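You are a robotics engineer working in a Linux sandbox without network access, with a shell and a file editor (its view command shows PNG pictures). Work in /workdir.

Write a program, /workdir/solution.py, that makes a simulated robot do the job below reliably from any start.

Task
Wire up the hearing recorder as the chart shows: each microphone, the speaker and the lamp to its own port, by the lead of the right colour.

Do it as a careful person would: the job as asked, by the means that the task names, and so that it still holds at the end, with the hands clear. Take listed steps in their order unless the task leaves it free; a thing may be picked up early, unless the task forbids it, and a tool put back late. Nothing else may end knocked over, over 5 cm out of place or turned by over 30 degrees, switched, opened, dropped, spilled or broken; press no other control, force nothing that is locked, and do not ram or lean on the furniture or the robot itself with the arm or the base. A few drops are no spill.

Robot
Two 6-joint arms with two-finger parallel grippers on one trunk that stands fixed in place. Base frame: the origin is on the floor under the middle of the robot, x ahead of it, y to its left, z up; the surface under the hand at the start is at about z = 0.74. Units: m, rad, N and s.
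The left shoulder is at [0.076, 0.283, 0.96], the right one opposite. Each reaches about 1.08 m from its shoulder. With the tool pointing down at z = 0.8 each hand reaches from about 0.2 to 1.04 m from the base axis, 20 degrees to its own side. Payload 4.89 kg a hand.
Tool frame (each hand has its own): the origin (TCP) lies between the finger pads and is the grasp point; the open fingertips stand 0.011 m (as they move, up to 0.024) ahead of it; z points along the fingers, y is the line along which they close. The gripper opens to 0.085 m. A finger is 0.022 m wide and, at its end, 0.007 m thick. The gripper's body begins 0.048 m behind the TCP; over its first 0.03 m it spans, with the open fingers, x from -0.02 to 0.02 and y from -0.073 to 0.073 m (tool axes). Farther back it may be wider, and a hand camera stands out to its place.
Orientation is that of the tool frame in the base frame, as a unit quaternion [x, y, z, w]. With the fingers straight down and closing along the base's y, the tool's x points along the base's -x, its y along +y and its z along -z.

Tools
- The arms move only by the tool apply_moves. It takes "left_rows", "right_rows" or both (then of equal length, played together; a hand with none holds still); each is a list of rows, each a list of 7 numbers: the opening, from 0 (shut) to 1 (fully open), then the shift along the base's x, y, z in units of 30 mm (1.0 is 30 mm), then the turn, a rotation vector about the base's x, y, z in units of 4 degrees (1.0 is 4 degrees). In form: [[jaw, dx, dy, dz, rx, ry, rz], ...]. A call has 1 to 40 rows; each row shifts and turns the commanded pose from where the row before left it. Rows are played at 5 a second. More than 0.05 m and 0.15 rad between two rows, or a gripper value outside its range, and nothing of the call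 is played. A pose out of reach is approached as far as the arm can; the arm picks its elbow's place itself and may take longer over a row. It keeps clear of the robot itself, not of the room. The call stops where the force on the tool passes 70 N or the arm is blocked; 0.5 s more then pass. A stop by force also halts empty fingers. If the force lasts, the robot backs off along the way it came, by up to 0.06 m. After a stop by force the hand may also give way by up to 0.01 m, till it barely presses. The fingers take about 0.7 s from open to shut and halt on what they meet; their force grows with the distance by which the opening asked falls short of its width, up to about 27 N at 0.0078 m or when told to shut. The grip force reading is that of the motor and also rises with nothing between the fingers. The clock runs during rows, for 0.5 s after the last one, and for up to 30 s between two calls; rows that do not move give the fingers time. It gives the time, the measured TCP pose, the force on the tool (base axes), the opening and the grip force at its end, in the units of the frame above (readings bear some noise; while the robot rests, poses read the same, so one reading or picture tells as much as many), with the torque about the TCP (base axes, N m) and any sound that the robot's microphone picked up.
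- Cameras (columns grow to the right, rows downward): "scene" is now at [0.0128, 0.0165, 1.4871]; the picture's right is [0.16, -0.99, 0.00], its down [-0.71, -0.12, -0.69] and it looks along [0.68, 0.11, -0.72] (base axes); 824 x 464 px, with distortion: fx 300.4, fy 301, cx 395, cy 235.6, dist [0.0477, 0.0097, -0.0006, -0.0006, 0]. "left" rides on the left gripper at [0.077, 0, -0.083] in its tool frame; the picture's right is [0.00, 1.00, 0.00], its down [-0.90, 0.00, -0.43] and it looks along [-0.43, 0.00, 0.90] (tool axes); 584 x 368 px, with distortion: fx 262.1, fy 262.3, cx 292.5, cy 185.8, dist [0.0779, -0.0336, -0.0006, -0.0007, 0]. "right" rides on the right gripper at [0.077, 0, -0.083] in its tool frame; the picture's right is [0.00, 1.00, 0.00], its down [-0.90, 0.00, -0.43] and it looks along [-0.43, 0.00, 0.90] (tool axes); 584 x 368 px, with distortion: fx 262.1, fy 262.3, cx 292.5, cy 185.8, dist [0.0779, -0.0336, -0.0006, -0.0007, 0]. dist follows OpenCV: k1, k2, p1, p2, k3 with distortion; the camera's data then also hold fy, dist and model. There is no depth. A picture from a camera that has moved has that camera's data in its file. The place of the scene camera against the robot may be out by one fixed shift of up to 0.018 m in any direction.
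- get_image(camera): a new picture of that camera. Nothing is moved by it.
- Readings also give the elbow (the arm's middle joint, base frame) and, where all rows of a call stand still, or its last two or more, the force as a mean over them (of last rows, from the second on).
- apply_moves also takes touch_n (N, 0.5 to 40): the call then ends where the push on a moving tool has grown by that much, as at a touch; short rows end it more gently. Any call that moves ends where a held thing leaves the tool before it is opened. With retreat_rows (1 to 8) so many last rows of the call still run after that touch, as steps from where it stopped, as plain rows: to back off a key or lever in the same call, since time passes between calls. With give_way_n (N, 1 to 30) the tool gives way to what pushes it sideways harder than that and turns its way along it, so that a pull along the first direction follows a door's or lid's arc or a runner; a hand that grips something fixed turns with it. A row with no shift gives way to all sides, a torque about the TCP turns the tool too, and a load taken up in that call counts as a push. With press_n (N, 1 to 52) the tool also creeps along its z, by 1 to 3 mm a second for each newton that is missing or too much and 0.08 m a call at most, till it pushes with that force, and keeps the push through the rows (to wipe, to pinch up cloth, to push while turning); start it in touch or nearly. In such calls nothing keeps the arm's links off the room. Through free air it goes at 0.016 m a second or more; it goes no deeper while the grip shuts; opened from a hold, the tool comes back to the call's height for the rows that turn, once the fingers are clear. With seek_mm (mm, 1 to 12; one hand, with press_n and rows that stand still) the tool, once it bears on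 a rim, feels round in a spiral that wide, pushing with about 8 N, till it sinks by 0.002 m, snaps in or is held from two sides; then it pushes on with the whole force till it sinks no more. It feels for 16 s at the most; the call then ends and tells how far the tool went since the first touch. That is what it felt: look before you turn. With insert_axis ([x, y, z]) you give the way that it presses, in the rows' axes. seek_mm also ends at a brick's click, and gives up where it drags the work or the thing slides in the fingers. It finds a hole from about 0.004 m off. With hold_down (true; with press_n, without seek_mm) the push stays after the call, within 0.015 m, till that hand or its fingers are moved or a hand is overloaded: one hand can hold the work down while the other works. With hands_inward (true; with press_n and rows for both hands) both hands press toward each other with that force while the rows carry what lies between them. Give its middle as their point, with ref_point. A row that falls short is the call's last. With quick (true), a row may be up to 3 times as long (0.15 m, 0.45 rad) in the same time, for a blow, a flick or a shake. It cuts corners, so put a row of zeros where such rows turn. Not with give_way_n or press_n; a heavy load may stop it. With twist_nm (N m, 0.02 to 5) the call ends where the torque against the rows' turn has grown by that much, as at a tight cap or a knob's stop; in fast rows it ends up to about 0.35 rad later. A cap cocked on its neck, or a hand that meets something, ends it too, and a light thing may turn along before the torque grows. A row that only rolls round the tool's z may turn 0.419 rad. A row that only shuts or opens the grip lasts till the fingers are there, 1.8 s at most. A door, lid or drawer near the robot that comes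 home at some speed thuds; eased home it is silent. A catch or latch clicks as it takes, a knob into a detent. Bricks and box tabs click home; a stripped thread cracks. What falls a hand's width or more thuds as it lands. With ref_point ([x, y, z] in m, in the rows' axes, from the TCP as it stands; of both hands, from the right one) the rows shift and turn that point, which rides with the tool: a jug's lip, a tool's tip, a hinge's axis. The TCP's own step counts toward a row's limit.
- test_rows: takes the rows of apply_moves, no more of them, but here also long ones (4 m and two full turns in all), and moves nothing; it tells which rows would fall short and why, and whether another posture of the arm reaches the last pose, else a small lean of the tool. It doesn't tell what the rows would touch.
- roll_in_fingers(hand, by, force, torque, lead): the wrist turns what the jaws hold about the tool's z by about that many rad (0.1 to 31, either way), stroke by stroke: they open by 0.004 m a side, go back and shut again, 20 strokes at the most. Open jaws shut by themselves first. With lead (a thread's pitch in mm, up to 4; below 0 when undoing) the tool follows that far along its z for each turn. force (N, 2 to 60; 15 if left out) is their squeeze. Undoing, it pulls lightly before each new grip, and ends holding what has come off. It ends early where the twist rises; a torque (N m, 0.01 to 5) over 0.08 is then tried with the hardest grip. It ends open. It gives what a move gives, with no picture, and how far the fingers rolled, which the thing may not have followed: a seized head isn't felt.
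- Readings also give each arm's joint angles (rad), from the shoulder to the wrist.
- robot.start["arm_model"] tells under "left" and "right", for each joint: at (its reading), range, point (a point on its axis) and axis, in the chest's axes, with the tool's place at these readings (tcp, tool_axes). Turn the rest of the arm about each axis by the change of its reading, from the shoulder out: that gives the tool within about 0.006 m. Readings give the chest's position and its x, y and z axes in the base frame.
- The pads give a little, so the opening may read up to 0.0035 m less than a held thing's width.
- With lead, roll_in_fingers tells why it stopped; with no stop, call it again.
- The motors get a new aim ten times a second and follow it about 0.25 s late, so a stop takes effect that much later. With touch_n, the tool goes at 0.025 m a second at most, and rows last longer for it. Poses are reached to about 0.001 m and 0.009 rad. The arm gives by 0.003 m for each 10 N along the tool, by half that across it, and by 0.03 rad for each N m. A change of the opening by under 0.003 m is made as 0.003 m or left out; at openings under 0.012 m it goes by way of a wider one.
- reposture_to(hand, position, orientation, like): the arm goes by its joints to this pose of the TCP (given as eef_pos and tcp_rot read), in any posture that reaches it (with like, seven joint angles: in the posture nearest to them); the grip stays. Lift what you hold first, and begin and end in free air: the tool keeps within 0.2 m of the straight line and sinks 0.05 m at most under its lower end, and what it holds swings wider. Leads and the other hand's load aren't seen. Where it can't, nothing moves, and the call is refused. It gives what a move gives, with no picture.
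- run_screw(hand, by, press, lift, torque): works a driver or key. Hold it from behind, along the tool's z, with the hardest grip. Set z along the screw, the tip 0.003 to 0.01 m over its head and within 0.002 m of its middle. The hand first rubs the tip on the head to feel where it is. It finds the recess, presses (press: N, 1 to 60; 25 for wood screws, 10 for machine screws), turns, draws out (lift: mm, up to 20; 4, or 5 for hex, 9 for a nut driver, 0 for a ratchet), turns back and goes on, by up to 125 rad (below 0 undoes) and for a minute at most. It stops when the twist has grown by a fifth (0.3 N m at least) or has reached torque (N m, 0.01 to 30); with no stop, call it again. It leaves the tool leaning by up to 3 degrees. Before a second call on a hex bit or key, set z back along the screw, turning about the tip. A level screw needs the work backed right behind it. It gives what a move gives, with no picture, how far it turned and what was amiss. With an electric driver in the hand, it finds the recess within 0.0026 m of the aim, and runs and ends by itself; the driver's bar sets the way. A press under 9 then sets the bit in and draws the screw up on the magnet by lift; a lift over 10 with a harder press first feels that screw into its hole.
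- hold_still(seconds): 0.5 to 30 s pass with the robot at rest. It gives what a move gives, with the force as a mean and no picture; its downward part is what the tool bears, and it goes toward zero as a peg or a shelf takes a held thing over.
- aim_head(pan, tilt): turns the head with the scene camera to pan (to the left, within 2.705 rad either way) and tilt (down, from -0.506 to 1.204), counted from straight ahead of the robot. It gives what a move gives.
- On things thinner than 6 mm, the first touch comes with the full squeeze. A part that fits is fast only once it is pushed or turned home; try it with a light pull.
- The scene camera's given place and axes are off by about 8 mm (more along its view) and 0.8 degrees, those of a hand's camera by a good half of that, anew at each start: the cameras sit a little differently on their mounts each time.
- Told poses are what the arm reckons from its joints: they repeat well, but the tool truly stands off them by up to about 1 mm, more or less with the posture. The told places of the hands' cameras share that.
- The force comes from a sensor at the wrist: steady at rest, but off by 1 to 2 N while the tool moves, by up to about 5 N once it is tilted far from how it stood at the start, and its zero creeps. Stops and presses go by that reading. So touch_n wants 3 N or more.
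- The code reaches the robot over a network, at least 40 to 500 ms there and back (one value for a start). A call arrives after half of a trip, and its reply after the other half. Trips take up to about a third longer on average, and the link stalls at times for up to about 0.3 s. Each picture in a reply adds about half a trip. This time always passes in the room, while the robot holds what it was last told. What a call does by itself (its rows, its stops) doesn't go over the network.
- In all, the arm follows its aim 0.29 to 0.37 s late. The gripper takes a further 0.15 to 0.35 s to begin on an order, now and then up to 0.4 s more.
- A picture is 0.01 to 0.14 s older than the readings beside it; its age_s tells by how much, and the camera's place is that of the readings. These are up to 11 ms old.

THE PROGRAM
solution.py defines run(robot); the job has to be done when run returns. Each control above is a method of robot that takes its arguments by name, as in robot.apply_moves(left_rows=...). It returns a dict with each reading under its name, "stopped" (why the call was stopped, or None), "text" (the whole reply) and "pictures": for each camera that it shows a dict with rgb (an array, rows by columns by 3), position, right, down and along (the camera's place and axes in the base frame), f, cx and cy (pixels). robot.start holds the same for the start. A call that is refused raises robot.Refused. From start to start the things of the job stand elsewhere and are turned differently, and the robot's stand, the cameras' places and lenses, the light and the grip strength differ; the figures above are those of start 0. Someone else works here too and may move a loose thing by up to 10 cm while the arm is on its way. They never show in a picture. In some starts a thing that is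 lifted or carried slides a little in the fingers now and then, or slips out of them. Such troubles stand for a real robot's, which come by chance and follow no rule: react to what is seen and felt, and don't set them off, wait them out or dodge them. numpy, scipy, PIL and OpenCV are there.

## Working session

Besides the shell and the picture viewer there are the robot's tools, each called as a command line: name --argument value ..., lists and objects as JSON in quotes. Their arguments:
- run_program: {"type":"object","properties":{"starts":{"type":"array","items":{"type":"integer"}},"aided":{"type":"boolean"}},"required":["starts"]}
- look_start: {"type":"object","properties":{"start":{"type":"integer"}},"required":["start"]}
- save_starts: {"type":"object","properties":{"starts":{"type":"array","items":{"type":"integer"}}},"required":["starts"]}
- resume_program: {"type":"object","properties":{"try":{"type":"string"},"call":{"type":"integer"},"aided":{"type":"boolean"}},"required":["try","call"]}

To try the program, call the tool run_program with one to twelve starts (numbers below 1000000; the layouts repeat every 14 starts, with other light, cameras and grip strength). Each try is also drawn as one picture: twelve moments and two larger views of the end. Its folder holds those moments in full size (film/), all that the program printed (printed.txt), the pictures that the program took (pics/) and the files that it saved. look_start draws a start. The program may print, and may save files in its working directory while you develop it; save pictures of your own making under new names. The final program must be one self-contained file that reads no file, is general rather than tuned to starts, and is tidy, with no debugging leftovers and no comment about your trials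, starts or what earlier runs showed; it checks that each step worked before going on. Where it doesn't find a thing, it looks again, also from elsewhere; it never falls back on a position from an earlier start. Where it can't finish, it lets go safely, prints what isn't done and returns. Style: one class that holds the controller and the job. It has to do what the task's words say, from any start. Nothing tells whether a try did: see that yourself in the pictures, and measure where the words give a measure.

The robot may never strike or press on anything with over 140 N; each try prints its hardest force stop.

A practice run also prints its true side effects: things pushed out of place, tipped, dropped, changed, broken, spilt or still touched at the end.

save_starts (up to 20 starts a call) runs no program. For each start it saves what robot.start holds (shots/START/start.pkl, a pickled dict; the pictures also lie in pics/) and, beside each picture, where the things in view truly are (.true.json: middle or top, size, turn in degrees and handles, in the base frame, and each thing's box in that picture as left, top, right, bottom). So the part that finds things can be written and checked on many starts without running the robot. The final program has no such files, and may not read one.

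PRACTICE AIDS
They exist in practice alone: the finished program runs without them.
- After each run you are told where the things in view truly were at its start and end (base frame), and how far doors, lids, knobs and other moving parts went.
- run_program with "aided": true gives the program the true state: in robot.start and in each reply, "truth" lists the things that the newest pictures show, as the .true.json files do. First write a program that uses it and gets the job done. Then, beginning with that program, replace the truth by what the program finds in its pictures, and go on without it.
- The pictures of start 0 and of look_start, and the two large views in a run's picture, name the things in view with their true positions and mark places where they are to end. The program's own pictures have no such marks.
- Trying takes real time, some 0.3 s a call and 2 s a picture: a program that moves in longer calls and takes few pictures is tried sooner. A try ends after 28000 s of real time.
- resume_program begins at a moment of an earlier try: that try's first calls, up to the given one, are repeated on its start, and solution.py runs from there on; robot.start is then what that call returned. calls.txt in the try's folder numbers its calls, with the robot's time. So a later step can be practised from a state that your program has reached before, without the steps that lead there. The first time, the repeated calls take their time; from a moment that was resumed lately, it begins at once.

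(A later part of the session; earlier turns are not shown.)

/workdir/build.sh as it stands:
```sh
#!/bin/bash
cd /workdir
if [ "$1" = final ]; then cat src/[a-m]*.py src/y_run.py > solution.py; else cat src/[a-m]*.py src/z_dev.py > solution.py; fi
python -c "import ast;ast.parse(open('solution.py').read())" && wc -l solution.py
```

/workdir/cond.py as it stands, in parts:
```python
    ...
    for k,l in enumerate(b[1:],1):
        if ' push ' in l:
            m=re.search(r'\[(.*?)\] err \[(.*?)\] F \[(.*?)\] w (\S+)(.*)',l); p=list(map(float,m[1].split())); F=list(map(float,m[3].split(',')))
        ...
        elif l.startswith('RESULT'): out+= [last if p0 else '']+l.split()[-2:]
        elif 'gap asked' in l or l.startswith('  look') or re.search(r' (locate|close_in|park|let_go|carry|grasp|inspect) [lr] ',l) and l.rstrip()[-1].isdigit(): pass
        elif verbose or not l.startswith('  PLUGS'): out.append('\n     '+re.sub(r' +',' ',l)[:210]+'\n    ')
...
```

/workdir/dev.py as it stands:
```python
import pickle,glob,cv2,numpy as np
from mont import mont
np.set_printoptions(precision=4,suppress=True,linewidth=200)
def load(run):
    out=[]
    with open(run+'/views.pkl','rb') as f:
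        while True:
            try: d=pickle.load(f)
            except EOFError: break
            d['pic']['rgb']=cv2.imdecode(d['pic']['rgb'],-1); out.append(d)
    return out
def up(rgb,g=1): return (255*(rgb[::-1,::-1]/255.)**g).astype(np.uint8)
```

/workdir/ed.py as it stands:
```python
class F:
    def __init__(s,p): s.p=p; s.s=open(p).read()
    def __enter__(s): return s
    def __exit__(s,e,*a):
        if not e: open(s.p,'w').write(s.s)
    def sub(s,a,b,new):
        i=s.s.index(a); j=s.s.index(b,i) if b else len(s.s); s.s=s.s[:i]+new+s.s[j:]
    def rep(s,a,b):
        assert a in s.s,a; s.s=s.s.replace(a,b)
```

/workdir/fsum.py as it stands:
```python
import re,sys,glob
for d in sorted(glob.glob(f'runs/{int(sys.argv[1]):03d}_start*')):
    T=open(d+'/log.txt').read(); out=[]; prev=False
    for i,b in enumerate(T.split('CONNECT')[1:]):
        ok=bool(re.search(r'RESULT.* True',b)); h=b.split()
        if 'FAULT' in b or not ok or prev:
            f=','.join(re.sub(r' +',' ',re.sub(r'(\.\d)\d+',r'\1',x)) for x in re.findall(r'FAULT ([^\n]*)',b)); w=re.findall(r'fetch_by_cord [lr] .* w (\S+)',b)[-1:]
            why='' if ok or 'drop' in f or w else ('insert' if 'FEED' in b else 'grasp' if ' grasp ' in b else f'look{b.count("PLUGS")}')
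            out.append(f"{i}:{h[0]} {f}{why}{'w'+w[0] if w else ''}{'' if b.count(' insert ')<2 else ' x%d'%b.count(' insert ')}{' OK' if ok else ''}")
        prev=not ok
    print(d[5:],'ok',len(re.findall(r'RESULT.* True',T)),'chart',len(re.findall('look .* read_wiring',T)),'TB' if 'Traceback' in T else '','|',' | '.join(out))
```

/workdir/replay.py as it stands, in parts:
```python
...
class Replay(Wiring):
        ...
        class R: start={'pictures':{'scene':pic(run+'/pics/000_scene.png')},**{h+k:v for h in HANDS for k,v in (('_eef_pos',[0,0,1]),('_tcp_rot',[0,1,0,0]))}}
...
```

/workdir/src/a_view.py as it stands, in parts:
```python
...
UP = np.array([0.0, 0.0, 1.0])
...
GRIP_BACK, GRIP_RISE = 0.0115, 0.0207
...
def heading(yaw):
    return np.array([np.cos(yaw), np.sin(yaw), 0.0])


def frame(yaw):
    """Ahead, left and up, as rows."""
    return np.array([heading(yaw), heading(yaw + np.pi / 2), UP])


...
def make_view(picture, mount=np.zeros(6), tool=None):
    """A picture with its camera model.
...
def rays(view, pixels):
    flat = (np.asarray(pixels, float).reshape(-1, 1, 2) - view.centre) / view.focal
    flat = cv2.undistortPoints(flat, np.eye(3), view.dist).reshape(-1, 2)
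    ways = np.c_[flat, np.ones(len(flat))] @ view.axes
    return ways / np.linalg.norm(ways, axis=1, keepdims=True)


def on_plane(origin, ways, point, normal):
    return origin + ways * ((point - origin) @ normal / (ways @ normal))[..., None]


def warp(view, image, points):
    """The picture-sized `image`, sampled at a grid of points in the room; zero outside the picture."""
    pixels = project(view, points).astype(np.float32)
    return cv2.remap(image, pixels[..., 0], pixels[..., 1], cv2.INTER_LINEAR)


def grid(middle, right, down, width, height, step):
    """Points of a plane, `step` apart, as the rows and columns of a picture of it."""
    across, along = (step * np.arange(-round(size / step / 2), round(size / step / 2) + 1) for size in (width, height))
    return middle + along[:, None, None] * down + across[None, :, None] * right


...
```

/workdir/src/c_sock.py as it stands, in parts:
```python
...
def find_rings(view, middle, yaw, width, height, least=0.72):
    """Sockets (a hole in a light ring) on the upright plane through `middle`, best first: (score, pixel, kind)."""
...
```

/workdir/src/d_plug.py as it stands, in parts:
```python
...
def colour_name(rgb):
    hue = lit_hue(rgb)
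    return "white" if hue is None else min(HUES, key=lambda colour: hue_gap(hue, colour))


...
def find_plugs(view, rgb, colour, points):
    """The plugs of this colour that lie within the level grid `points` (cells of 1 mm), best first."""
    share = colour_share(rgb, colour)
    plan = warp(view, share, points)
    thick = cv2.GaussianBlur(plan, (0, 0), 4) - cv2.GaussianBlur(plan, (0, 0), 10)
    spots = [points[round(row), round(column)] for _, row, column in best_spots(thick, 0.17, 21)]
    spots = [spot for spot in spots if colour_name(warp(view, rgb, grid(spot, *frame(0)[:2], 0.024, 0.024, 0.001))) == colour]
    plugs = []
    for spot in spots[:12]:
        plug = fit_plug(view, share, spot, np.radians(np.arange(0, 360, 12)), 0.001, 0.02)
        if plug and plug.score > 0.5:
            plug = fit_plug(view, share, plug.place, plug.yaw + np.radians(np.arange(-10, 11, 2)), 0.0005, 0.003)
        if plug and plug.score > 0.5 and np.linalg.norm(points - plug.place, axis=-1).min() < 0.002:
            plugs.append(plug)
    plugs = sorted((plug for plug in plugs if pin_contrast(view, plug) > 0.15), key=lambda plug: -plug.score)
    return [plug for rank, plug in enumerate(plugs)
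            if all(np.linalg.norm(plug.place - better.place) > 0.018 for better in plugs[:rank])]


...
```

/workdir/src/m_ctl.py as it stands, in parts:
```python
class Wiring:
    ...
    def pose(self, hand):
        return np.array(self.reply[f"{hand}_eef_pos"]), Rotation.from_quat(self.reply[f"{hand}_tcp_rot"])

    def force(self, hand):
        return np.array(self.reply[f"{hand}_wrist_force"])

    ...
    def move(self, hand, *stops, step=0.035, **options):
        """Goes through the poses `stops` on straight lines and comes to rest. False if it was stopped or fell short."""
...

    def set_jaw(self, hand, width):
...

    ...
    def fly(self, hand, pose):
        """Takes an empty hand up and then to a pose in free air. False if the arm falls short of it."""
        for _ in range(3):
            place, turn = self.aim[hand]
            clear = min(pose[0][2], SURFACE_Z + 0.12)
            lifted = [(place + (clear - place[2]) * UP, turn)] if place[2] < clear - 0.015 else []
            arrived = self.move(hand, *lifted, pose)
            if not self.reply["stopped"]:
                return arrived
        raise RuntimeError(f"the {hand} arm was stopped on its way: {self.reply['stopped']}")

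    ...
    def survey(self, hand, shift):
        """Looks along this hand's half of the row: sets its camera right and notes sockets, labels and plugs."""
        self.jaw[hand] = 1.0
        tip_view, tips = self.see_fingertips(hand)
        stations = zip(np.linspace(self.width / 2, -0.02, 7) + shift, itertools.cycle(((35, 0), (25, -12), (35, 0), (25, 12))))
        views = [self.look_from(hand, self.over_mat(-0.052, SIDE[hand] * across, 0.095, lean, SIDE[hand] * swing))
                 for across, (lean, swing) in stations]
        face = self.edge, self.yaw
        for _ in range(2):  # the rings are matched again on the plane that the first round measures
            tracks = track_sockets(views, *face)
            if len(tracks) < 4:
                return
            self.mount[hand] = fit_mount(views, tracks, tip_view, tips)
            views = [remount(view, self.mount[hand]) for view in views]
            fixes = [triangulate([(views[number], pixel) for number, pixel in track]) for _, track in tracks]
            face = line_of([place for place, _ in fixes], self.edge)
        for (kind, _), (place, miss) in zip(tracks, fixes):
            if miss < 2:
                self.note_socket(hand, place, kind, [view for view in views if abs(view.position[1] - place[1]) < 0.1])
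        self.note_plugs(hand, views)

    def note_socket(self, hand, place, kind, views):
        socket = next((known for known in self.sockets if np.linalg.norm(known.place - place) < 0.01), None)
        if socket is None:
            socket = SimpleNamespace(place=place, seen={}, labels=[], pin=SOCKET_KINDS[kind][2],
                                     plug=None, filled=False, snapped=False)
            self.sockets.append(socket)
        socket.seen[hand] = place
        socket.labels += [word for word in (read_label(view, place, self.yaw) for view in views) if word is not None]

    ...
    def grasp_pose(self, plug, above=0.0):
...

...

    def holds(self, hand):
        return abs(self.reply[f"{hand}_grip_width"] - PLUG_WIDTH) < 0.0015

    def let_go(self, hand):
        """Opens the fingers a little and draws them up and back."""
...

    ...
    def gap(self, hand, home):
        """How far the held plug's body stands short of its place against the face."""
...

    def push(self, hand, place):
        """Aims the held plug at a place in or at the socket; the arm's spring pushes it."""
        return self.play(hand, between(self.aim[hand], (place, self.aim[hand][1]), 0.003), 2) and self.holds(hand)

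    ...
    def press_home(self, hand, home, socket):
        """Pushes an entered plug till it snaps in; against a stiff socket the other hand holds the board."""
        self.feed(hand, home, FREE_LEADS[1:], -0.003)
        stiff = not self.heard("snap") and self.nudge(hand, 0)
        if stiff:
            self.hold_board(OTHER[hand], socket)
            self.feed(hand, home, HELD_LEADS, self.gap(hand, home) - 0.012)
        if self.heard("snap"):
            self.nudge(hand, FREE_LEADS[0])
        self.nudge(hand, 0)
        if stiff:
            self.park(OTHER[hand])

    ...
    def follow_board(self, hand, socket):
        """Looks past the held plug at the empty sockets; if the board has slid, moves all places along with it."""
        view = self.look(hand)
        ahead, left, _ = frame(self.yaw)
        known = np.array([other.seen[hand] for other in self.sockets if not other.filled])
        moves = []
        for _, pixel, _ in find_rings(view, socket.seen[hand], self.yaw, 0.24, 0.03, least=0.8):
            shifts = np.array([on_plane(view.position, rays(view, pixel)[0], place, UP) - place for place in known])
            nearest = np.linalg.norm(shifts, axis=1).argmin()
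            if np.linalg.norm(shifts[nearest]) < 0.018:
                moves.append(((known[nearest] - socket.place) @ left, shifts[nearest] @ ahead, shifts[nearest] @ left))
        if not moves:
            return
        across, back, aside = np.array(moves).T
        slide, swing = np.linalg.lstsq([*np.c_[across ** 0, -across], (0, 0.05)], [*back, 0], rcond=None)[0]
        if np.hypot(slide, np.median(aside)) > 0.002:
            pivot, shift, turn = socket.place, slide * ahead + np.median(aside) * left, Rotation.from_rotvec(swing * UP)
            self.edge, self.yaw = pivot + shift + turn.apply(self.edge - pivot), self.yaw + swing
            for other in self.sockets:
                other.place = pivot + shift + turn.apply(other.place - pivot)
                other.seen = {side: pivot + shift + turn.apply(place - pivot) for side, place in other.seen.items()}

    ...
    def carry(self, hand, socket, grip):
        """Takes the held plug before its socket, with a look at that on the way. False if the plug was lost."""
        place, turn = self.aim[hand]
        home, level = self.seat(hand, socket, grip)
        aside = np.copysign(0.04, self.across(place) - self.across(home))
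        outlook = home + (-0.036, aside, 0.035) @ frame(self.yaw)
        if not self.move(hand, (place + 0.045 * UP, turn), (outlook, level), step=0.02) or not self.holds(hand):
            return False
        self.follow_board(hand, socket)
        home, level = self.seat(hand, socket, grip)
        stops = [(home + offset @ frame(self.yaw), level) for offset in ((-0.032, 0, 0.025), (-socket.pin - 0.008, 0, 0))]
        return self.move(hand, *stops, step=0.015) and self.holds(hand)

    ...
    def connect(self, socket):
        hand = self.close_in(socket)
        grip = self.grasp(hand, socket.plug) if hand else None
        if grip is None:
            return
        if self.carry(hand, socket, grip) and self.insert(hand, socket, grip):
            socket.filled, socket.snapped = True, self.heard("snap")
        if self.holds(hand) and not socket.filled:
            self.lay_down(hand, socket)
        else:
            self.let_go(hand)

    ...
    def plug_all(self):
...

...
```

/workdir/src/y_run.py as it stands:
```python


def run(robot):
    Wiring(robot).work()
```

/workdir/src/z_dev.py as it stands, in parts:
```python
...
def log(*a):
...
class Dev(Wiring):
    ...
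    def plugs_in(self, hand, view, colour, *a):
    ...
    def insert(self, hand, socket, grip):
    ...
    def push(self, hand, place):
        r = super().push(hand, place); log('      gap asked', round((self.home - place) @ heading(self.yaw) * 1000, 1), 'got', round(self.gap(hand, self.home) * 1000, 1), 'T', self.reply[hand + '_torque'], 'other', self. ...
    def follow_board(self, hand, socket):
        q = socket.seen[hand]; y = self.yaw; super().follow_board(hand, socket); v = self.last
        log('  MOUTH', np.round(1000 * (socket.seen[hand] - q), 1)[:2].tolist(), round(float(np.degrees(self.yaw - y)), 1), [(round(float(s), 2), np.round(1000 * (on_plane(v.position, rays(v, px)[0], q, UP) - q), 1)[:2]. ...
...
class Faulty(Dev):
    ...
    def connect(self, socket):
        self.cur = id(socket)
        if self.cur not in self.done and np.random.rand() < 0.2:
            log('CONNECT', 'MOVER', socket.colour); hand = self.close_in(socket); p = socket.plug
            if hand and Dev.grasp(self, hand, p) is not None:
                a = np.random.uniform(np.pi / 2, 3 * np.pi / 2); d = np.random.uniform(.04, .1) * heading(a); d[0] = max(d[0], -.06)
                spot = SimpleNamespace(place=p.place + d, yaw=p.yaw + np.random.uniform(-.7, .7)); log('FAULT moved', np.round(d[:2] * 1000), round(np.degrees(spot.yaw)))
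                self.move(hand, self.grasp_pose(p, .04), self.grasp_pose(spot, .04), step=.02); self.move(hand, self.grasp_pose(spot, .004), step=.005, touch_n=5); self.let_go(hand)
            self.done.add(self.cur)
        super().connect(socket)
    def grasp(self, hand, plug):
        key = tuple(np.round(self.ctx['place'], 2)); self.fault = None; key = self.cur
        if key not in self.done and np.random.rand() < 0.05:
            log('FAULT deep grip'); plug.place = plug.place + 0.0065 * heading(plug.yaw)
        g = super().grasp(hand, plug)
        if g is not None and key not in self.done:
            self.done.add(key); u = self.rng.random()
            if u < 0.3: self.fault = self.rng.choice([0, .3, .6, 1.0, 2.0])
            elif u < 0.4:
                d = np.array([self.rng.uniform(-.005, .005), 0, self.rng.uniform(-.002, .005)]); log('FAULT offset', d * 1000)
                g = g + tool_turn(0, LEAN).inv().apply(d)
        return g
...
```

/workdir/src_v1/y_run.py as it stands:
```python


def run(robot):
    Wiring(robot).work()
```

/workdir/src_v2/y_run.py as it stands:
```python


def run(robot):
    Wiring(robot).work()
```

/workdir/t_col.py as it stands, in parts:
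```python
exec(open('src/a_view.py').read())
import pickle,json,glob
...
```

```bash
cd /workdir && python - <<'EOF'
from ed import F
with F('src/m_ctl.py') as f:
    f.rep('plug=None, filled=False','plug=None, tried=False, filled=False')
    f.sub('    def grasp(self','    def holds(','''    def grasp(self, hand, plug, flatten):
        """Pinches a plug by its body. Gives the body's middle in the tool frame, or None.

        With `flatten` the plug is then pressed on the mat, which turns it level if it stood on its nose.
        """
        if not self.move(hand, self.grasp_pose(plug, 0.022), step=0.01, touch_n=5):
            return None
        if not self.move(hand, self.grasp_pose(plug, 0.002 * flatten), step=0.005, touch_n=5):
            place, turn = self.pose(hand)
            if place[2] > plug.place[2] + GRIP_RISE + 0.004:
                return None
            self.move(hand, (place + 0.001 * UP, turn))
        self.set_jaw(hand, 0)
        if flatten and self.holds(hand):
            for lead in FLATTENING_LEADS:
                self.push(hand, self.pose(hand)[0] - lead * UP)
        if not self.holds(hand):
            self.let_go(hand)
            return None
        place, turn = self.pose(hand)
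        return turn.inv().apply(plug.place - place) * (1, 0, 1)

''')
    f.rep('''        grip = self.grasp(hand, socket.plug) if hand else None
''','''        grip = self.grasp(hand, socket.plug, flatten=socket.tried) if hand else None
        socket.tried = True
''')
    f.rep('"""Aims the held plug at a place in or at the socket; the arm\'s spring pushes it."""','"""Aims the hand at a place that the held plug may not reach; the arm\'s spring then pushes it."""')
    f.rep('self.gap(hand, home) - 0.012)','self.gap(hand, home) - 0.009)')
    f.sub('        moves = []\n','        if not moves:','''        planes = (socket.seen[hand] + depth * ahead for depth in (0, -0.015, 0.015))
        moves = []
        for _, pixel, _ in next(filter(None, (find_rings(view, plane, self.yaw, 0.24, 0.03, 0.8) for plane in planes)), []):
            shifts = np.array([on_plane(view.position, rays(view, pixel)[0], place, UP) - place for place in known])
            nearest = np.linalg.norm(shifts, axis=1).argmin()
            if abs(shifts[nearest] @ ahead) < 0.025 and abs(shifts[nearest] @ left) < 0.012:
                moves.append(((known[nearest] - socket.place) @ left, shifts[nearest] @ ahead, shifts[nearest] @ left))
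''')
    f.rep('return self.move(hand, *stops, step=0.015) and','return self.move(hand, *stops, step=0.01, touch_n=8) and')
    f.rep('''            for _ in range(3):
                self.plug_all()''','''            for _ in range(2):
                self.plug_all()''')
with F('src/a_view.py') as f:
    f.rep('STALL =','FLATTENING_LEADS = (0.007, 0.008, 0.008, 0)\nSTALL =')
with F('src/z_dev.py') as f:
    f.rep('Dev.grasp(self, hand, p)','Dev.grasp(self, hand, p, False)'); f.rep('def grasp(self, hand, plug):','def grasp(self, hand, plug, flatten):'); f.rep('super().grasp(hand, plug)','super().grasp(hand, plug, flatten)')
    f.rep("r = super().push(hand, place); log(","r = super().push(hand, place)\n        if sys._getframe(1).f_code.co_name == 'grasp': log('  FLAT', round(self.pose(hand)[0][2] - self.level[hand] - GRIP_RISE, 4), self.force(hand)[2]); return r\n        log(")
    f.rep("np.random.rand() < 0.2:","np.random.rand() < 0.08:")
with F('cond.py') as f:
    f.rep("        if ' push ' in l:","        if ' push ' in l and 'FLAT' in b[k+1]: out.append('f'+':'.join(b[k+1].split()[1:]))\n        elif 'FLAT' in l: pass\n        elif ' push ' in l:")
    f.rep('(locate|close_in|','(locate|look_closer|lay_down|close_in|')
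EOF
cp src/z_dev.py z_dev_faulty.py; ./build.sh; python att.py 022_start149:10:3 022_start149:25:1 022_start152:5:1 | cut -c1-170; python - <<'EOF'
import cv2,sys; sys.path.insert(0,'/workdir')
from dev import load
a=cv2.imread('/workdir/v/a.png'); D=[d for d in load('/workdir/runs/022_start141') if d['tag']=='inspect' and d['cam']=='right']
d=min(D,key=lambda d:d['pic']['position'][1]); a[368:,1168:]=d['pic']['rgb'][...,::-1]; cv2.imwrite('/workdir/v/b.png',cv2.resize(a,None,fx=.8,fy=.8))
EOF
```

```text
1211 solution.py
022_start149:10:3  white [ 0.8323 -0.2778  0.7756]
   50  PLUGS white ['(0.7799 -0.2135 0.7552 yaw 4 s 0.88)'] [([0.779, -0.215, 0.756], -87.0), ([0.787, -0.316, 0.756], -94.0)]
   51  PLUGS white ['(0.7805 -0.2124 0.7552 yaw 6 s 0.81)'] [([0.779, -0.215, 0.756], -87.0), ([0.787, -0.316, 0.756], -94.0)]
   52  PLUGS white ['(0.7804 -0.2150 0.7552 yaw 2 s 0.91)'] [([0.779, -0.215, 0.756], -87.0), ([0.787, -0.316, 0.756], -94.0)]
022_start149:25:1  white [0.8404 0.0153 0.776 ]
   197  PLUGS white [] [([0.776, 0.109, 0.756], -65.0), ([0.754, -0.165, 0.756], -144.0)]
022_start152:5:1  red [0.8358 0.1688 0.7759]
   32  PLUGS red ['(0.8032 0.3157 0.7557 yaw 2 s 0.68)', '(0.7699 0.3072 0.7557 yaw 166 s 0.66)', '(0.7086 0.3116 0.7557 yaw 176 s 0.56)'] [([0.791, 0.315, 0.769], -86.0)
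```

View /workdir/v/b.png

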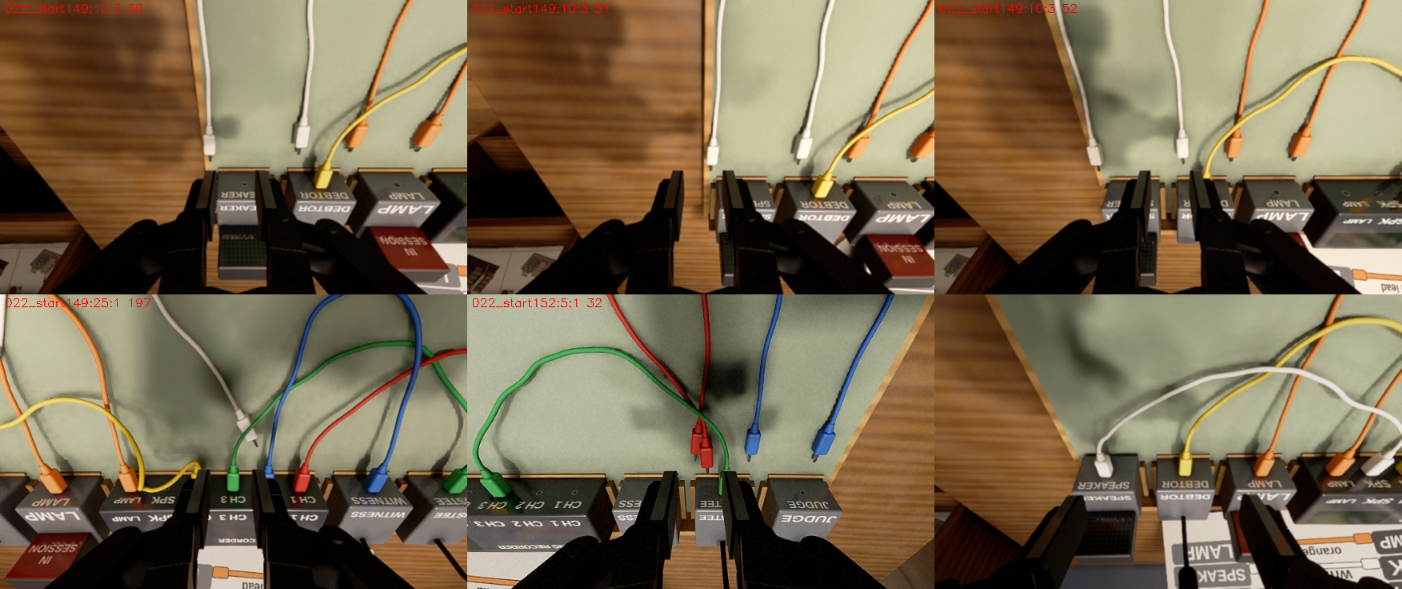

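```bash
cd /workdir && cat > t_w.py <<'EOF'
import sys; sys.path.insert(0,'/workdir')
from replay import *
from dev import load
from multiprocessing import Pool
def one(run):
    cv2.setNumThreads(1); R=[]; k=0
    for d in load(run):
        if d['tag'] not in('locate','close_in','look_closer') or not d['ctx'] or d['ctx']['colour']!='white' or not d['truth']: continue
        k+=1
        if k>14 and k%8: continue
        v=make_view(d['pic'],d['mount'],d['tool']); w=Replay(run); w.edge,w.yaw,w.level=d['edge'],d['yaw'],{'h':d['level']}
        mid=d['tool'][0]+np.array([.035,0,0]); wide=d['tag']=='locate'
        P=w.plugs_in('h',v,'white',mid if wide else d['tool'][0]+.0115*heading(0),*((.24,.34) if wide else (.06,.06)))
        T=[np.array(t['centre']) for t in d['truth'] if t['name']=='white plug' and t['centre'][2]<.766 and abs(t['centre'][1]-mid[1])<(.14 if wide else .025) and abs(t['centre'][0]-mid[0])<.09]
        hit=sum(any(np.linalg.norm((p.place-t)[:2])<.008 for p in P) for t in T); A=[np.array(t['centre']) for t in d['truth'] if t['name']=='white plug']
        R.append((wide,len(T),hit,[round(float(p.score),2) for p in P if all(np.linalg.norm((p.place-t)[:2])>.012 for t in A)]))
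    return R
if __name__=='__main__':
    with Pool(2) as p: R=sum(p.map(one,sorted(glob.glob('runs/018_*')+glob.glob('runs/02[12]_*'))),[])
    for wide in (True,False): print(wide,'true',sum(r[1] for r in R if r[0]==wide),'hit',sum(r[2] for r in R if r[0]==wide),'false',sorted(sum((r[3] for r in R if r[0]==wide),[])))
EOF
export OMP_NUM_THREADS=1 OPENBLAS_NUM_THREADS=1; python t_w.py
python - <<'EOF'
from ed import F
with F('src/d_plug.py') as f:
    f.sub('    spots = [spot for spot in spots if colour_name','    plugs = []','''    size = 0.006 if colour == "white" else 0.024  # a hue is told best in the light, white with nothing else in view
    spots = [spot for spot in spots if colour_name(warp(view, rgb, grid(spot, *frame(0)[:2], size, size, 0.001))) == colour]
''')
EOF
python t_w.py
```

```text
True true 145 hit 133 false [0.51, 0.52, 0.52, 0.52, 0.53, 0.53, 0.53, 0.62]
False true 80 hit 51 false [0.63, 0.64, 0.66, 0.66, 0.66, 0.67, 0.67, 0.67, 0.68, 0.68, 0.68, 0.68, 0.68, 0.68, 0.68, 0.68, 0.69, 0.69, 0.69, 0.69, 0.69, 0.7, 0.7, 0.7, 0.7, 0.7, 0.71, 0.71, 0.71, 0.71, 0.71, 0.72, 0.72, 0.72, 0.72, 0.73, 0.73, 0.74, 0.75, 0.75, 0.75]
True true 145 hit 144 false [0.51, 0.52, 0.52, 0.52, 0.53, 0.53, 0.53, 0.62, 0.85]
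False true 80 hit 51 false [0.63, 0.64, 0.66, 0.66, 0.66, 0.67, 0.67, 0.67, 0.68, 0.68, 0.68, 0.68, 0.68, 0.68, 0.68, 0.68, 0.69, 0.69, 0.69, 0.69, 0.69, 0.7, 0.7, 0.7, 0.7, 0.7, 0.71, 0.71, 0.71, 0.71, 0.71, 0.72, 0.72, 0.72, 0.72, 0.73, 0.73, 0.74, 0.75, 0.75, 0.75]
```

```bash
cd /workdir && ./build.sh
```

```text
1212 solution.py
```

run_program --starts '[145,149,141,160,165,167]' --aided true

```text
start 145: the program ran to its end; ended at 1544 s after 729 calls; force stops 0; side effects: none; picture: runs/023_start145/film.png
truly, at the start (base frame, m): red lead middle [0.733, 0.216, 0.753]; red plug middle [0.843, 0.181, 0.756], turned -90.0 degrees; red plug middle [0.843, 0.253, 0.756], turned -90.0 degrees; blue lead middle [0.733, 0.346, 0.753]; blue plug middle [0.842, 0.311, 0.756], turned -90.0 degrees; blue plug middle [0.842, 0.383, 0.756], turned -90.0 degrees; green lead middle [0.734, 0.086, 0.753]; green plug middle [0.844, 0.051, 0.756], turned -90.0 degrees; green plug middle [0.843, 0.123, 0.756], turned -90.0 degrees; yellow lead middle [0.735, -0.044, 0.753]; yellow plug middle [0.844, -0.007, 0.756], turned -90.0 degrees; yellow plug middle [0.845, -0.079, 0.756], turned -90.0 degrees; white lead middle [0.737, -0.304, 0.753]; white plug middle [0.846, -0.267, 0.756], turned -90.0 degrees; white plug middle [0.846, -0.339, 0.756], turned -90.0 degrees; orange lead middle [0.736, -0.174, 0.753]
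truly, at the end (base frame, m): red lead middle [0.813, 0.242, 0.763]; red plug middle [0.898, 0.118, 0.776], turned -91.0 degrees; red plug middle [0.9, 0.372, 0.776], turned -90.0 degrees; blue lead middle [0.8, 0.165, 0.765]; blue plug middle [0.898, 0.08, 0.776], turned -90.0 degrees; blue plug middle [0.899, 0.197, 0.776], turned -91.0 degrees; green lead middle [0.809, 0.164, 0.761]; green plug middle [0.897, 0.042, 0.776], turned -91.0 degrees; green plug middle [0.899, 0.283, 0.776], turned -89.0 degrees; yellow lead middle [0.806, -0.116, 0.764]; yellow plug middle [0.898, 0.003, 0.776], turned -90.0 degrees; yellow plug middle [0.896, -0.239, 0.776], turned -92.0 degrees; white lead middle [0.822, -0.18, 0.768]; white plug middle [0.898, -0.035, 0.776], turned -90.0 degrees; white plug middle [0.894, -0.327, 0.776], turned -91.0 degrees; orange lead middle [0.79, -0.106, 0.76]

start 149: the program ran to its end; ended at 999 s after 521 calls; force stops 0; side effects: none; picture: runs/023_start149/film.png
truly, at the start (base frame, m): red lead middle [0.68, 0.271, 0.753]; red plug middle [0.789, 0.233, 0.756], turned -91.0 degrees; red plug middle [0.79, 0.305, 0.756], turned -91.0 degrees; blue lead middle [0.683, 0.401, 0.753]; blue plug middle [0.792, 0.363, 0.756], turned -91.0 degrees; blue plug middle [0.794, 0.435, 0.756], turned -91.0 degrees; green lead middle [0.677, 0.141, 0.753]; green plug middle [0.785, 0.103, 0.756], turned -91.0 degrees; green plug middle [0.787, 0.175, 0.756], turned -91.0 degrees; yellow lead middle [0.674, 0.011, 0.753]; yellow plug middle [0.784, 0.045, 0.756], turned -91.0 degrees; yellow plug middle [0.782, -0.027, 0.756], turned -91.0 degrees; white lead middle [0.667, -0.248, 0.753]; white plug middle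 [0.777, -0.215, 0.756], turned -92.0 degrees; white plug middle [0.776, -0.287, 0.756], turned -91.0 degrees; orange lead middle [0.67, -0.119, 0.753]
truly, at the end (base frame, m): red lead middle [0.763, 0.297, 0.762]; red plug middle [0.843, 0.168, 0.776], turned -93.0 degrees; red plug middle [0.854, 0.422, 0.776], turned -92.0 degrees; blue lead middle [0.737, 0.194, 0.763]; blue plug middle [0.842, 0.13, 0.776], turned -93.0 degrees; blue plug middle [0.847, 0.247, 0.776], turned -92.0 degrees; green lead middle [0.754, 0.217, 0.762]; green plug middle [0.839, 0.092, 0.776], turned -93.0 degrees; green plug middle [0.85, 0.333, 0.776], turned -91.0 degrees; yellow lead middle [0.742, -0.062, 0.765]; yellow plug middle [0.838, 0.054, 0.776], turned -92.0 degrees; yellow plug middle [0.827, -0.188, 0.776], turned -94.0 degrees; white lead middle [0.756, -0.128, 0.769]; white plug middle [0.835, 0.016, 0.776], turned -91.0 degrees; white plug middle [0.824, -0.277, 0.776], turned -93.0 degrees; orange lead middle [0.724, -0.054, 0.761]

start 141: the program ran to its end; ended at 788 s after 427 calls; force stops 0; side effects: none; picture: runs/023_start141/film.png
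truly, at the start (base frame, m): red lead middle [0.668, 0.27, 0.753]; red plug middle [0.777, 0.234, 0.756], turned -90.0 degrees; red plug middle [0.777, 0.306, 0.756], turned -90.0 degrees; blue lead middle [0.668, 0.4, 0.753]; blue plug middle [0.777, 0.364, 0.756], turned -90.0 degrees; blue plug middle [0.777, 0.436, 0.756], turned -90.0 degrees; green lead middle [0.668, 0.14, 0.753]; green plug middle [0.777, 0.104, 0.756], turned -90.0 degrees; green plug middle [0.777, 0.176, 0.756], turned -90.0 degrees; yellow lead middle [0.668, 0.01, 0.753]; yellow plug middle [0.777, 0.046, 0.756], turned -90.0 degrees; yellow plug middle [0.777, -0.026, 0.756], turned -90.0 degrees; white lead middle [0.668, -0.25, 0.753]; white plug middle [0.777, -0.214, 0.756], turned -90.0 degrees; white plug middle [0.777, -0.286, 0.756], turned -90.0 degrees; orange lead middle [0.668, -0.12, 0.753]
truly, at the end (base frame, m): red lead middle [0.741, 0.294, 0.763]; red plug middle [0.827, 0.17, 0.776], turned -91.0 degrees; red plug middle [0.827, 0.424, 0.776], turned -89.0 degrees; blue lead middle [0.72, 0.192, 0.764]; blue plug middle [0.827, 0.132, 0.776], turned -90.0 degrees; blue plug middle [0.827, 0.25, 0.776], turned -91.0 degrees; green lead middle [0.737, 0.218, 0.762]; green plug middle [0.826, 0.094, 0.776], turned -91.0 degrees; green plug middle [0.827, 0.336, 0.776], turned -89.0 degrees; yellow lead middle [0.734, -0.063, 0.765]; yellow plug middle [0.826, 0.056, 0.776], turned -90.0 degrees; yellow plug middle [0.824, -0.186, 0.776], turned -91.0 degrees; white lead middle [0.751, -0.127, 0.769]; white plug middle [0.826, 0.018, 0.776], turned -90.0 degrees; white plug middle [0.824, -0.274, 0.776], turned -92.0 degrees; orange lead middle [0.718, -0.055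, 0.761]

start 160: the program ran to its end; ended at 750 s after 366 calls; force stops 0; side effects: none; picture: runs/023_start160/film.png
truly, at the start (base frame, m): red lead middle [0.668, 0.22, 0.753]; red plug middle [0.777, 0.184, 0.756], turned -90.0 degrees; red plug middle [0.777, 0.256, 0.756], turned -90.0 degrees; blue lead middle [0.668, 0.35, 0.753]; blue plug middle [0.777, 0.314, 0.756], turned -90.0 degrees; blue plug middle [0.777, 0.386, 0.756], turned -90.0 degrees; green lead middle [0.668, 0.09, 0.753]; green plug middle [0.777, 0.054, 0.756], turned -90.0 degrees; green plug middle [0.777, 0.126, 0.756], turned -90.0 degrees; yellow lead middle [0.668, -0.04, 0.753]; yellow plug middle [0.777, -0.004, 0.756], turned -90.0 degrees; yellow plug middle [0.777, -0.076, 0.756], turned -90.0 degrees; white lead middle [0.668, -0.3, 0.753]; white plug middle [0.777, -0.264, 0.756], turned -90.0 degrees; white plug middle [0.777, -0.336, 0.756], turned -90.0 degrees; orange lead middle [0.668, -0.17, 0.753]
truly, at the end (base frame, m): red lead middle [0.737, 0.245, 0.763]; red plug middle [0.822, 0.12, 0.776], turned -91.0 degrees; red plug middle [0.823, 0.375, 0.776], turned -90.0 degrees; blue lead middle [0.716, 0.143, 0.763]; blue plug middle [0.822, 0.082, 0.776], turned -90.0 degrees; blue plug middle [0.823, 0.2, 0.776], turned -90.0 degrees; green lead middle [0.733, 0.166, 0.762]; green plug middle [0.823, 0.044, 0.776], turned -91.0 degrees; green plug middle [0.823, 0.286, 0.776], turned -89.0 degrees; yellow lead middle [0.732, -0.114, 0.765]; yellow plug middle [0.823, 0.006, 0.776], turned -89.0 degrees; yellow plug middle [0.823, -0.236, 0.776], turned -91.0 degrees; white lead middle [0.749, -0.178, 0.769]; white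 plug middle [0.823, -0.032, 0.776], turned -89.0 degrees; white plug middle [0.823, -0.324, 0.776], turned -91.0 degrees; orange lead middle [0.715, -0.106, 0.761]

start 165: the program ran to its end; ended at 1004 s after 550 calls; force stops 0; side effects: none; picture: runs/023_start165/film.png
truly, at the start (base frame, m): red lead middle [0.668, 0.22, 0.753]; red plug middle [0.777, 0.184, 0.756], turned -90.0 degrees; red plug middle [0.777, 0.256, 0.756], turned -90.0 degrees; blue lead middle [0.668, 0.35, 0.753]; blue plug middle [0.777, 0.314, 0.756], turned -90.0 degrees; blue plug middle [0.777, 0.386, 0.756], turned -90.0 degrees; green lead middle [0.668, 0.09, 0.753]; green plug middle [0.777, 0.054, 0.756], turned -90.0 degrees; green plug middle [0.777, 0.126, 0.756], turned -90.0 degrees; yellow lead middle [0.668, -0.04, 0.753]; yellow plug middle [0.777, -0.004, 0.756], turned -90.0 degrees; yellow plug middle [0.777, -0.076, 0.756], turned -90.0 degrees; white lead middle [0.668, -0.3, 0.753]; white plug middle [0.777, -0.264, 0.756], turned -90.0 degrees; white plug middle [0.777, -0.336, 0.756], turned -90.0 degrees; orange lead middle [0.668, -0.17, 0.753]
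truly, at the end (base frame, m): red lead middle [0.738, 0.244, 0.763]; red plug middle [0.824, 0.12, 0.776], turned -91.0 degrees; red plug middle [0.824, 0.375, 0.776], turned -89.0 degrees; blue lead middle [0.716, 0.143, 0.763]; blue plug middle [0.823, 0.082, 0.776], turned -90.0 degrees; blue plug middle [0.824, 0.2, 0.776], turned -90.0 degrees; green lead middle [0.733, 0.166, 0.762]; green plug middle [0.824, 0.044, 0.776], turned -91.0 degrees; green plug middle [0.823, 0.286, 0.776], turned -89.0 degrees; yellow lead middle [0.733, -0.115, 0.765]; yellow plug middle [0.824, 0.006, 0.776], turned -90.0 degrees; yellow plug middle [0.823, -0.237, 0.776], turned -91.0 degrees; white lead middle [0.721, -0.221, 0.765]; white plug middle [0.783, -0.066, 0.778], turned -34.0 degrees; white plug middle [0.822, -0.324, 0.776], turned -91.0 degrees; orange lead middle [0.716, -0.106, 0.76]
Not done: the white lead is not home in its socket at [ 0.834 -0.032  0.777].

start 167: the program ran to its end; ended at 1120 s after 504 calls; force stops 0; side effects: none; picture: runs/023_start167/film.png
truly, at the start (base frame, m): red lead middle [0.734, 0.116, 0.753]; red plug middle [0.844, 0.082, 0.756], turned -89.0 degrees; red plug middle [0.843, 0.154, 0.756], turned -89.0 degrees; blue lead middle [0.733, 0.246, 0.753]; blue plug middle [0.842, 0.212, 0.756], turned -89.0 degrees; blue plug middle [0.842, 0.284, 0.756], turned -89.0 degrees; green lead middle [0.735, -0.013, 0.753]; green plug middle [0.845, -0.048, 0.756], turned -89.0 degrees; green plug middle [0.844, 0.024, 0.756], turned -89.0 degrees; yellow lead middle [0.736, -0.144, 0.753]; yellow plug middle [0.845, -0.106, 0.756], turned -89.0 degrees; yellow plug middle [0.846, -0.178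, 0.756], turned -89.0 degrees; white lead middle [0.739, -0.403, 0.753]; white plug middle [0.848, -0.366, 0.756], turned -90.0 degrees; white plug middle [0.849, -0.438, 0.756], turned -89.0 degrees; orange lead middle [0.738, -0.274, 0.753]
truly, at the end (base frame, m): red lead middle [0.805, 0.142, 0.763]; red plug middle [0.892, 0.018, 0.776], turned -90.0 degrees; red plug middle [0.889, 0.273, 0.776], turned -89.0 degrees; blue lead middle [0.785, 0.039, 0.763]; blue plug middle [0.893, -0.02, 0.776], turned -90.0 degrees; blue plug middle [0.891, 0.097, 0.776], turned -89.0 degrees; green lead middle [0.801, 0.063, 0.762]; green plug middle [0.893, -0.058, 0.776], turned -90.0 degrees; green plug middle [0.889, 0.184, 0.776], turned -88.0 degrees; yellow lead middle [0.803, -0.217, 0.765]; yellow plug middle [0.893, -0.096, 0.776], turned -89.0 degrees; yellow plug middle [0.896, -0.338, 0.776], turned -91.0 degrees; white lead middle [0.821, -0.281, 0.769]; white plug middle [0.894, -0.134, 0.776], turned -89.0 degrees; white plug middle [0.897, -0.426, 0.776], turned -91.0 degrees; orange lead middle [0.786, -0.21, 0.761]
```

```bash
cd /workdir && python fsum.py 23 | cut -c1-900; for s in 145 149 141; do python cond.py runs/023_start$s | grep " f[-0]" | cut -c1-230 | head -4; done
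```

```text
023_start141 ok 12 chart 1  | 2:red drop 0.6 | 3:red  OK | 5:blue drop 0.6 | 6:blue grasp | 7:CORD w0.0023 | 8:blue regrip OK | 10:yellow offset [1.9 0. 1.8] OK | 12:white drop 0.3 | 13:white  OK
023_start145 ok 12 chart 1  | 1:green deep grip,offset [-0.4 0. 2.8]insert | 2:green grasp | 3:CORD w0.0029 | 4:green  OK | 8:orange drop 2.0 | 9:orange insert x9 | 10:CORD w0.0024 | 11:orange  OK | 12:orange drop 1.0 | 13:orange  OK | 15:blue drop 1.0 | 16:blue grasp | 17:CORD w0.0024 | 18:blue  x8 OK | 19:blue grasp | 20:blue grasp | 21:CORD w0.0024 | 22:blue drop 0.6 | 23:blue grasp | 24:CORD w0.0024 | 25:blue  OK | 26:red drop 2.0 | 27:red  OK
023_start149 ok 12 chart 1  | 3:yellow deep grip,drop 0.6 | 4:yellow  OK | 5:MOVER moved [-11. 45.] -21grasp | 6:yellow  OK | 8:MOVER moved [-42. 55.] -18grasp | 9:orange  OK | 13:red drop 1.0 | 14:red insert | 15:CORD w0.0023 | 16:red regrip OK | 17:white drop 0.0 | 18:white  OK
023_start160 ok 12 chart 1  | 3:MOVER moved [-42. -29.] 11grasp | 4:yellow  OK | 6:orange deep grip OK | 9:red offset [1.7 0. 3.2] x2 OK | 11:blue offset [ 3.3 0. -0.2] OK
023_start165 ok 11 chart 1  | 0:green deep grip,drop 1.0 | 1:green  OK | 2:green drop 0.0 | 3:green  OK | 4:red drop 0.6 | 5:red  OK | 7:blue drop 2.0 | 8:blue  OK | 10:red offset [2.3 0. 0.4] OK | 13:orange offset [0.4 0. 3.4] x2 OK | 15:white drop 1.0 | 16:white grasp | 17:CORD w0.0026 | 18:white grasp | 19:white grasp | 20:CORD w0.0026 | 21:white look9 | 22:white grasp
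023_start167 ok 12 chart 1  | 1:MOVER moved [-60. -28.] 23grasp | 2:yellow  OK | 4:green drop 0.3 | 5:green  OK | 6:green offset [ 4.3 0. -1.8] OK | 8:red drop 0.6 | 9:red  OK | 10:white drop 2.0 | 11:white  OK | 12:blue drop 0.6 | 13:blue  OK | 14:blue deep grip,drop 2.0 | 15:blue  OK | 17:white offset [-3.4 0. 4.9] x8 OK
4: green [0.8958 0.2828 0.7755] f0.0017:12.3 f0.0017:14.1 f0.0019:13.8 f0.002:-0.5 M[(0.94,[0.4,-0.1])] / 11.1:0N 7.4:3N 5.3:8N 4.3:12N 3.8:14N 1.7:11N -0.3:11N!snap -0.5:15N -0.4:2N d(0.1,-0.3) True 684
9: orange [ 0.9009 -0.074 0.7754] f0.0023:13.1 f0.0023:14.6 f0.0024:14.8 f0.0024:1.9 M[(0.9,[0.3,-0.1])] / 9.5:11N 8.5:14N 8.1:17N 9.4:-6N 13.5:1N 17.0:1N / 9.6:11N 8.3:14N 7.9:16N 9.6:-7N 13.4:1N 17.1:0N / 9.7:11N 8.4:14N 7.9:16N
11: orange [ 0.9009 -0.074 0.7754] f0.0014:12.9 f0.0013:14.7 f0.0013:14.6 f0.0016:1.3 M[(0.9,[0.7,-0.4])] / 7.8:4N 6.2:10N 5.3:12N 4.8:14N 3.8:18N 3.4:20N 3.6:4N H0.8 H1.0 H1.7 H36.2 3.1:21N 0.5:15N -1.2:19N!snap -1.2:16N -0.9:-0N
13: orange [ 0.9015 -0.152 0.7759] f0.0023:13.1 f0.0024:15.0 f0.0021:14.7 f0.0023:3.0 M[(0.94,[1.5,0.2])] / 7.3:4N 4.6:9N 3.3:12N 1.0:10N -1.1:13N!snap -1.2:19N -1.1:6N d(0.2,-1.0) True 1947
4: yellow [0.838 0.0535 0.776 ] f0.0014:13.2 f0.0014:14.9 f0.0014:14.4 f0.0014:0.5 M[2.0,0.6]0.0[(0.95,[2.0,0.5])] / 11.6:3N 8.6:6N 7.1:9N 6.3:12N 6.0:13N 5.0:18N 4.6:20N 4.9:1N H0.4 H0.3 H2.4 H33.6 4.4:21N 0.5:17N!snap 0.5:14N 0.
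14: red [0.8485 0.4234 0.7762] f0.0016:13.0 f0.0013:15.0 f0.0013:14.8 f0.0017:0.5 M[(0.95,[1.4,-0.7])] / 11.2:0N 8.2:3N 7.9:12N 7.8:18N 8.2:1N H0.4 H0.6 H1.2 H34.9 7.7:17N 7.5:22N 7.0:31N 4.9:28N 4.6:32N 0.9:34N -1.8:35N -1.2:1N 3
16: red [0.8485 0.4234 0.7762] f0.0024:14.3 f0.0023:16.0 f0.0023:16.2 f0.0027:1.3 M[8.6,-0.4]0.0[(0.89,[8.6,-0.4])] / 11.8:-0N 8.6:5N 8.0:12N 7.8:14N 7.4:17N 7.6:1N H0.4 H0.9 H1.3 H35.0 6.9:22N 6.8:25N 5.6:27N 5.3:31N 2.1:29N 1.7:
18: white [0.8475 0.0157 0.7762] f0.0014:15.5 f0.0014:17.6 f0.0015:17.1 f0.0016:2.9 M[(0.94,[-0.6,0.1])] / 11.2:3N 8.1:5N 6.4:10N 5.4:13N 5.1:15N 4.4:18N 4.2:19N 4.4:4N H0.6 H0.5 H0.4 H33.4 1.1:15N!snap 1.0:13N 1.2:-2N d(-0.3,-0.4
3: red [0.8314 0.1699 0.7752] f0.0016:13.9 f0.0016:15.7 f0.0016:15.9 f0.0016:0.5 M[(0.91,[1.3,-0.1])] / 11.1:2N 6.9:3N 4.8:9N 2.7:9N 0.5:9N!snap -0.2:15N -0.0:3N d(-0.3,-0.3) True 412
8: blue [0.8312 0.2499 0.7752] f0.002:14.0 f0.002:15.6 f0.002:15.6 f0.0025:0.4 M[(0.95,[0.9,0.1])] / 11.6:1N 8.7:4N 6.2:8N 6.1:13N 5.7:18N 5.9:0N H0.2 H0.7 H1.4 H34.9 5.4:21N 5.3:24N 5.1:31N 0.4:24N 0.0:37N -0.3:43N -1.8:-7N -1.1:
13: white [ 0.8332 -0.2752 0.7756] f0.0021:13.8 f0.0021:15.6 f0.0019:15.6 f0.0022:0.3 M[(0.94,[0.3,0.2])] / 11.6:2N 9.4:7N 6.9:6N 5.6:10N 5.1:13N 4.2:15N 4.0:16N 4.2:2N H0.6 H0.9 H1.4 H33.7 3.5:20N 3.2:21N -0.7:17N!snap -0.6:12N -
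```

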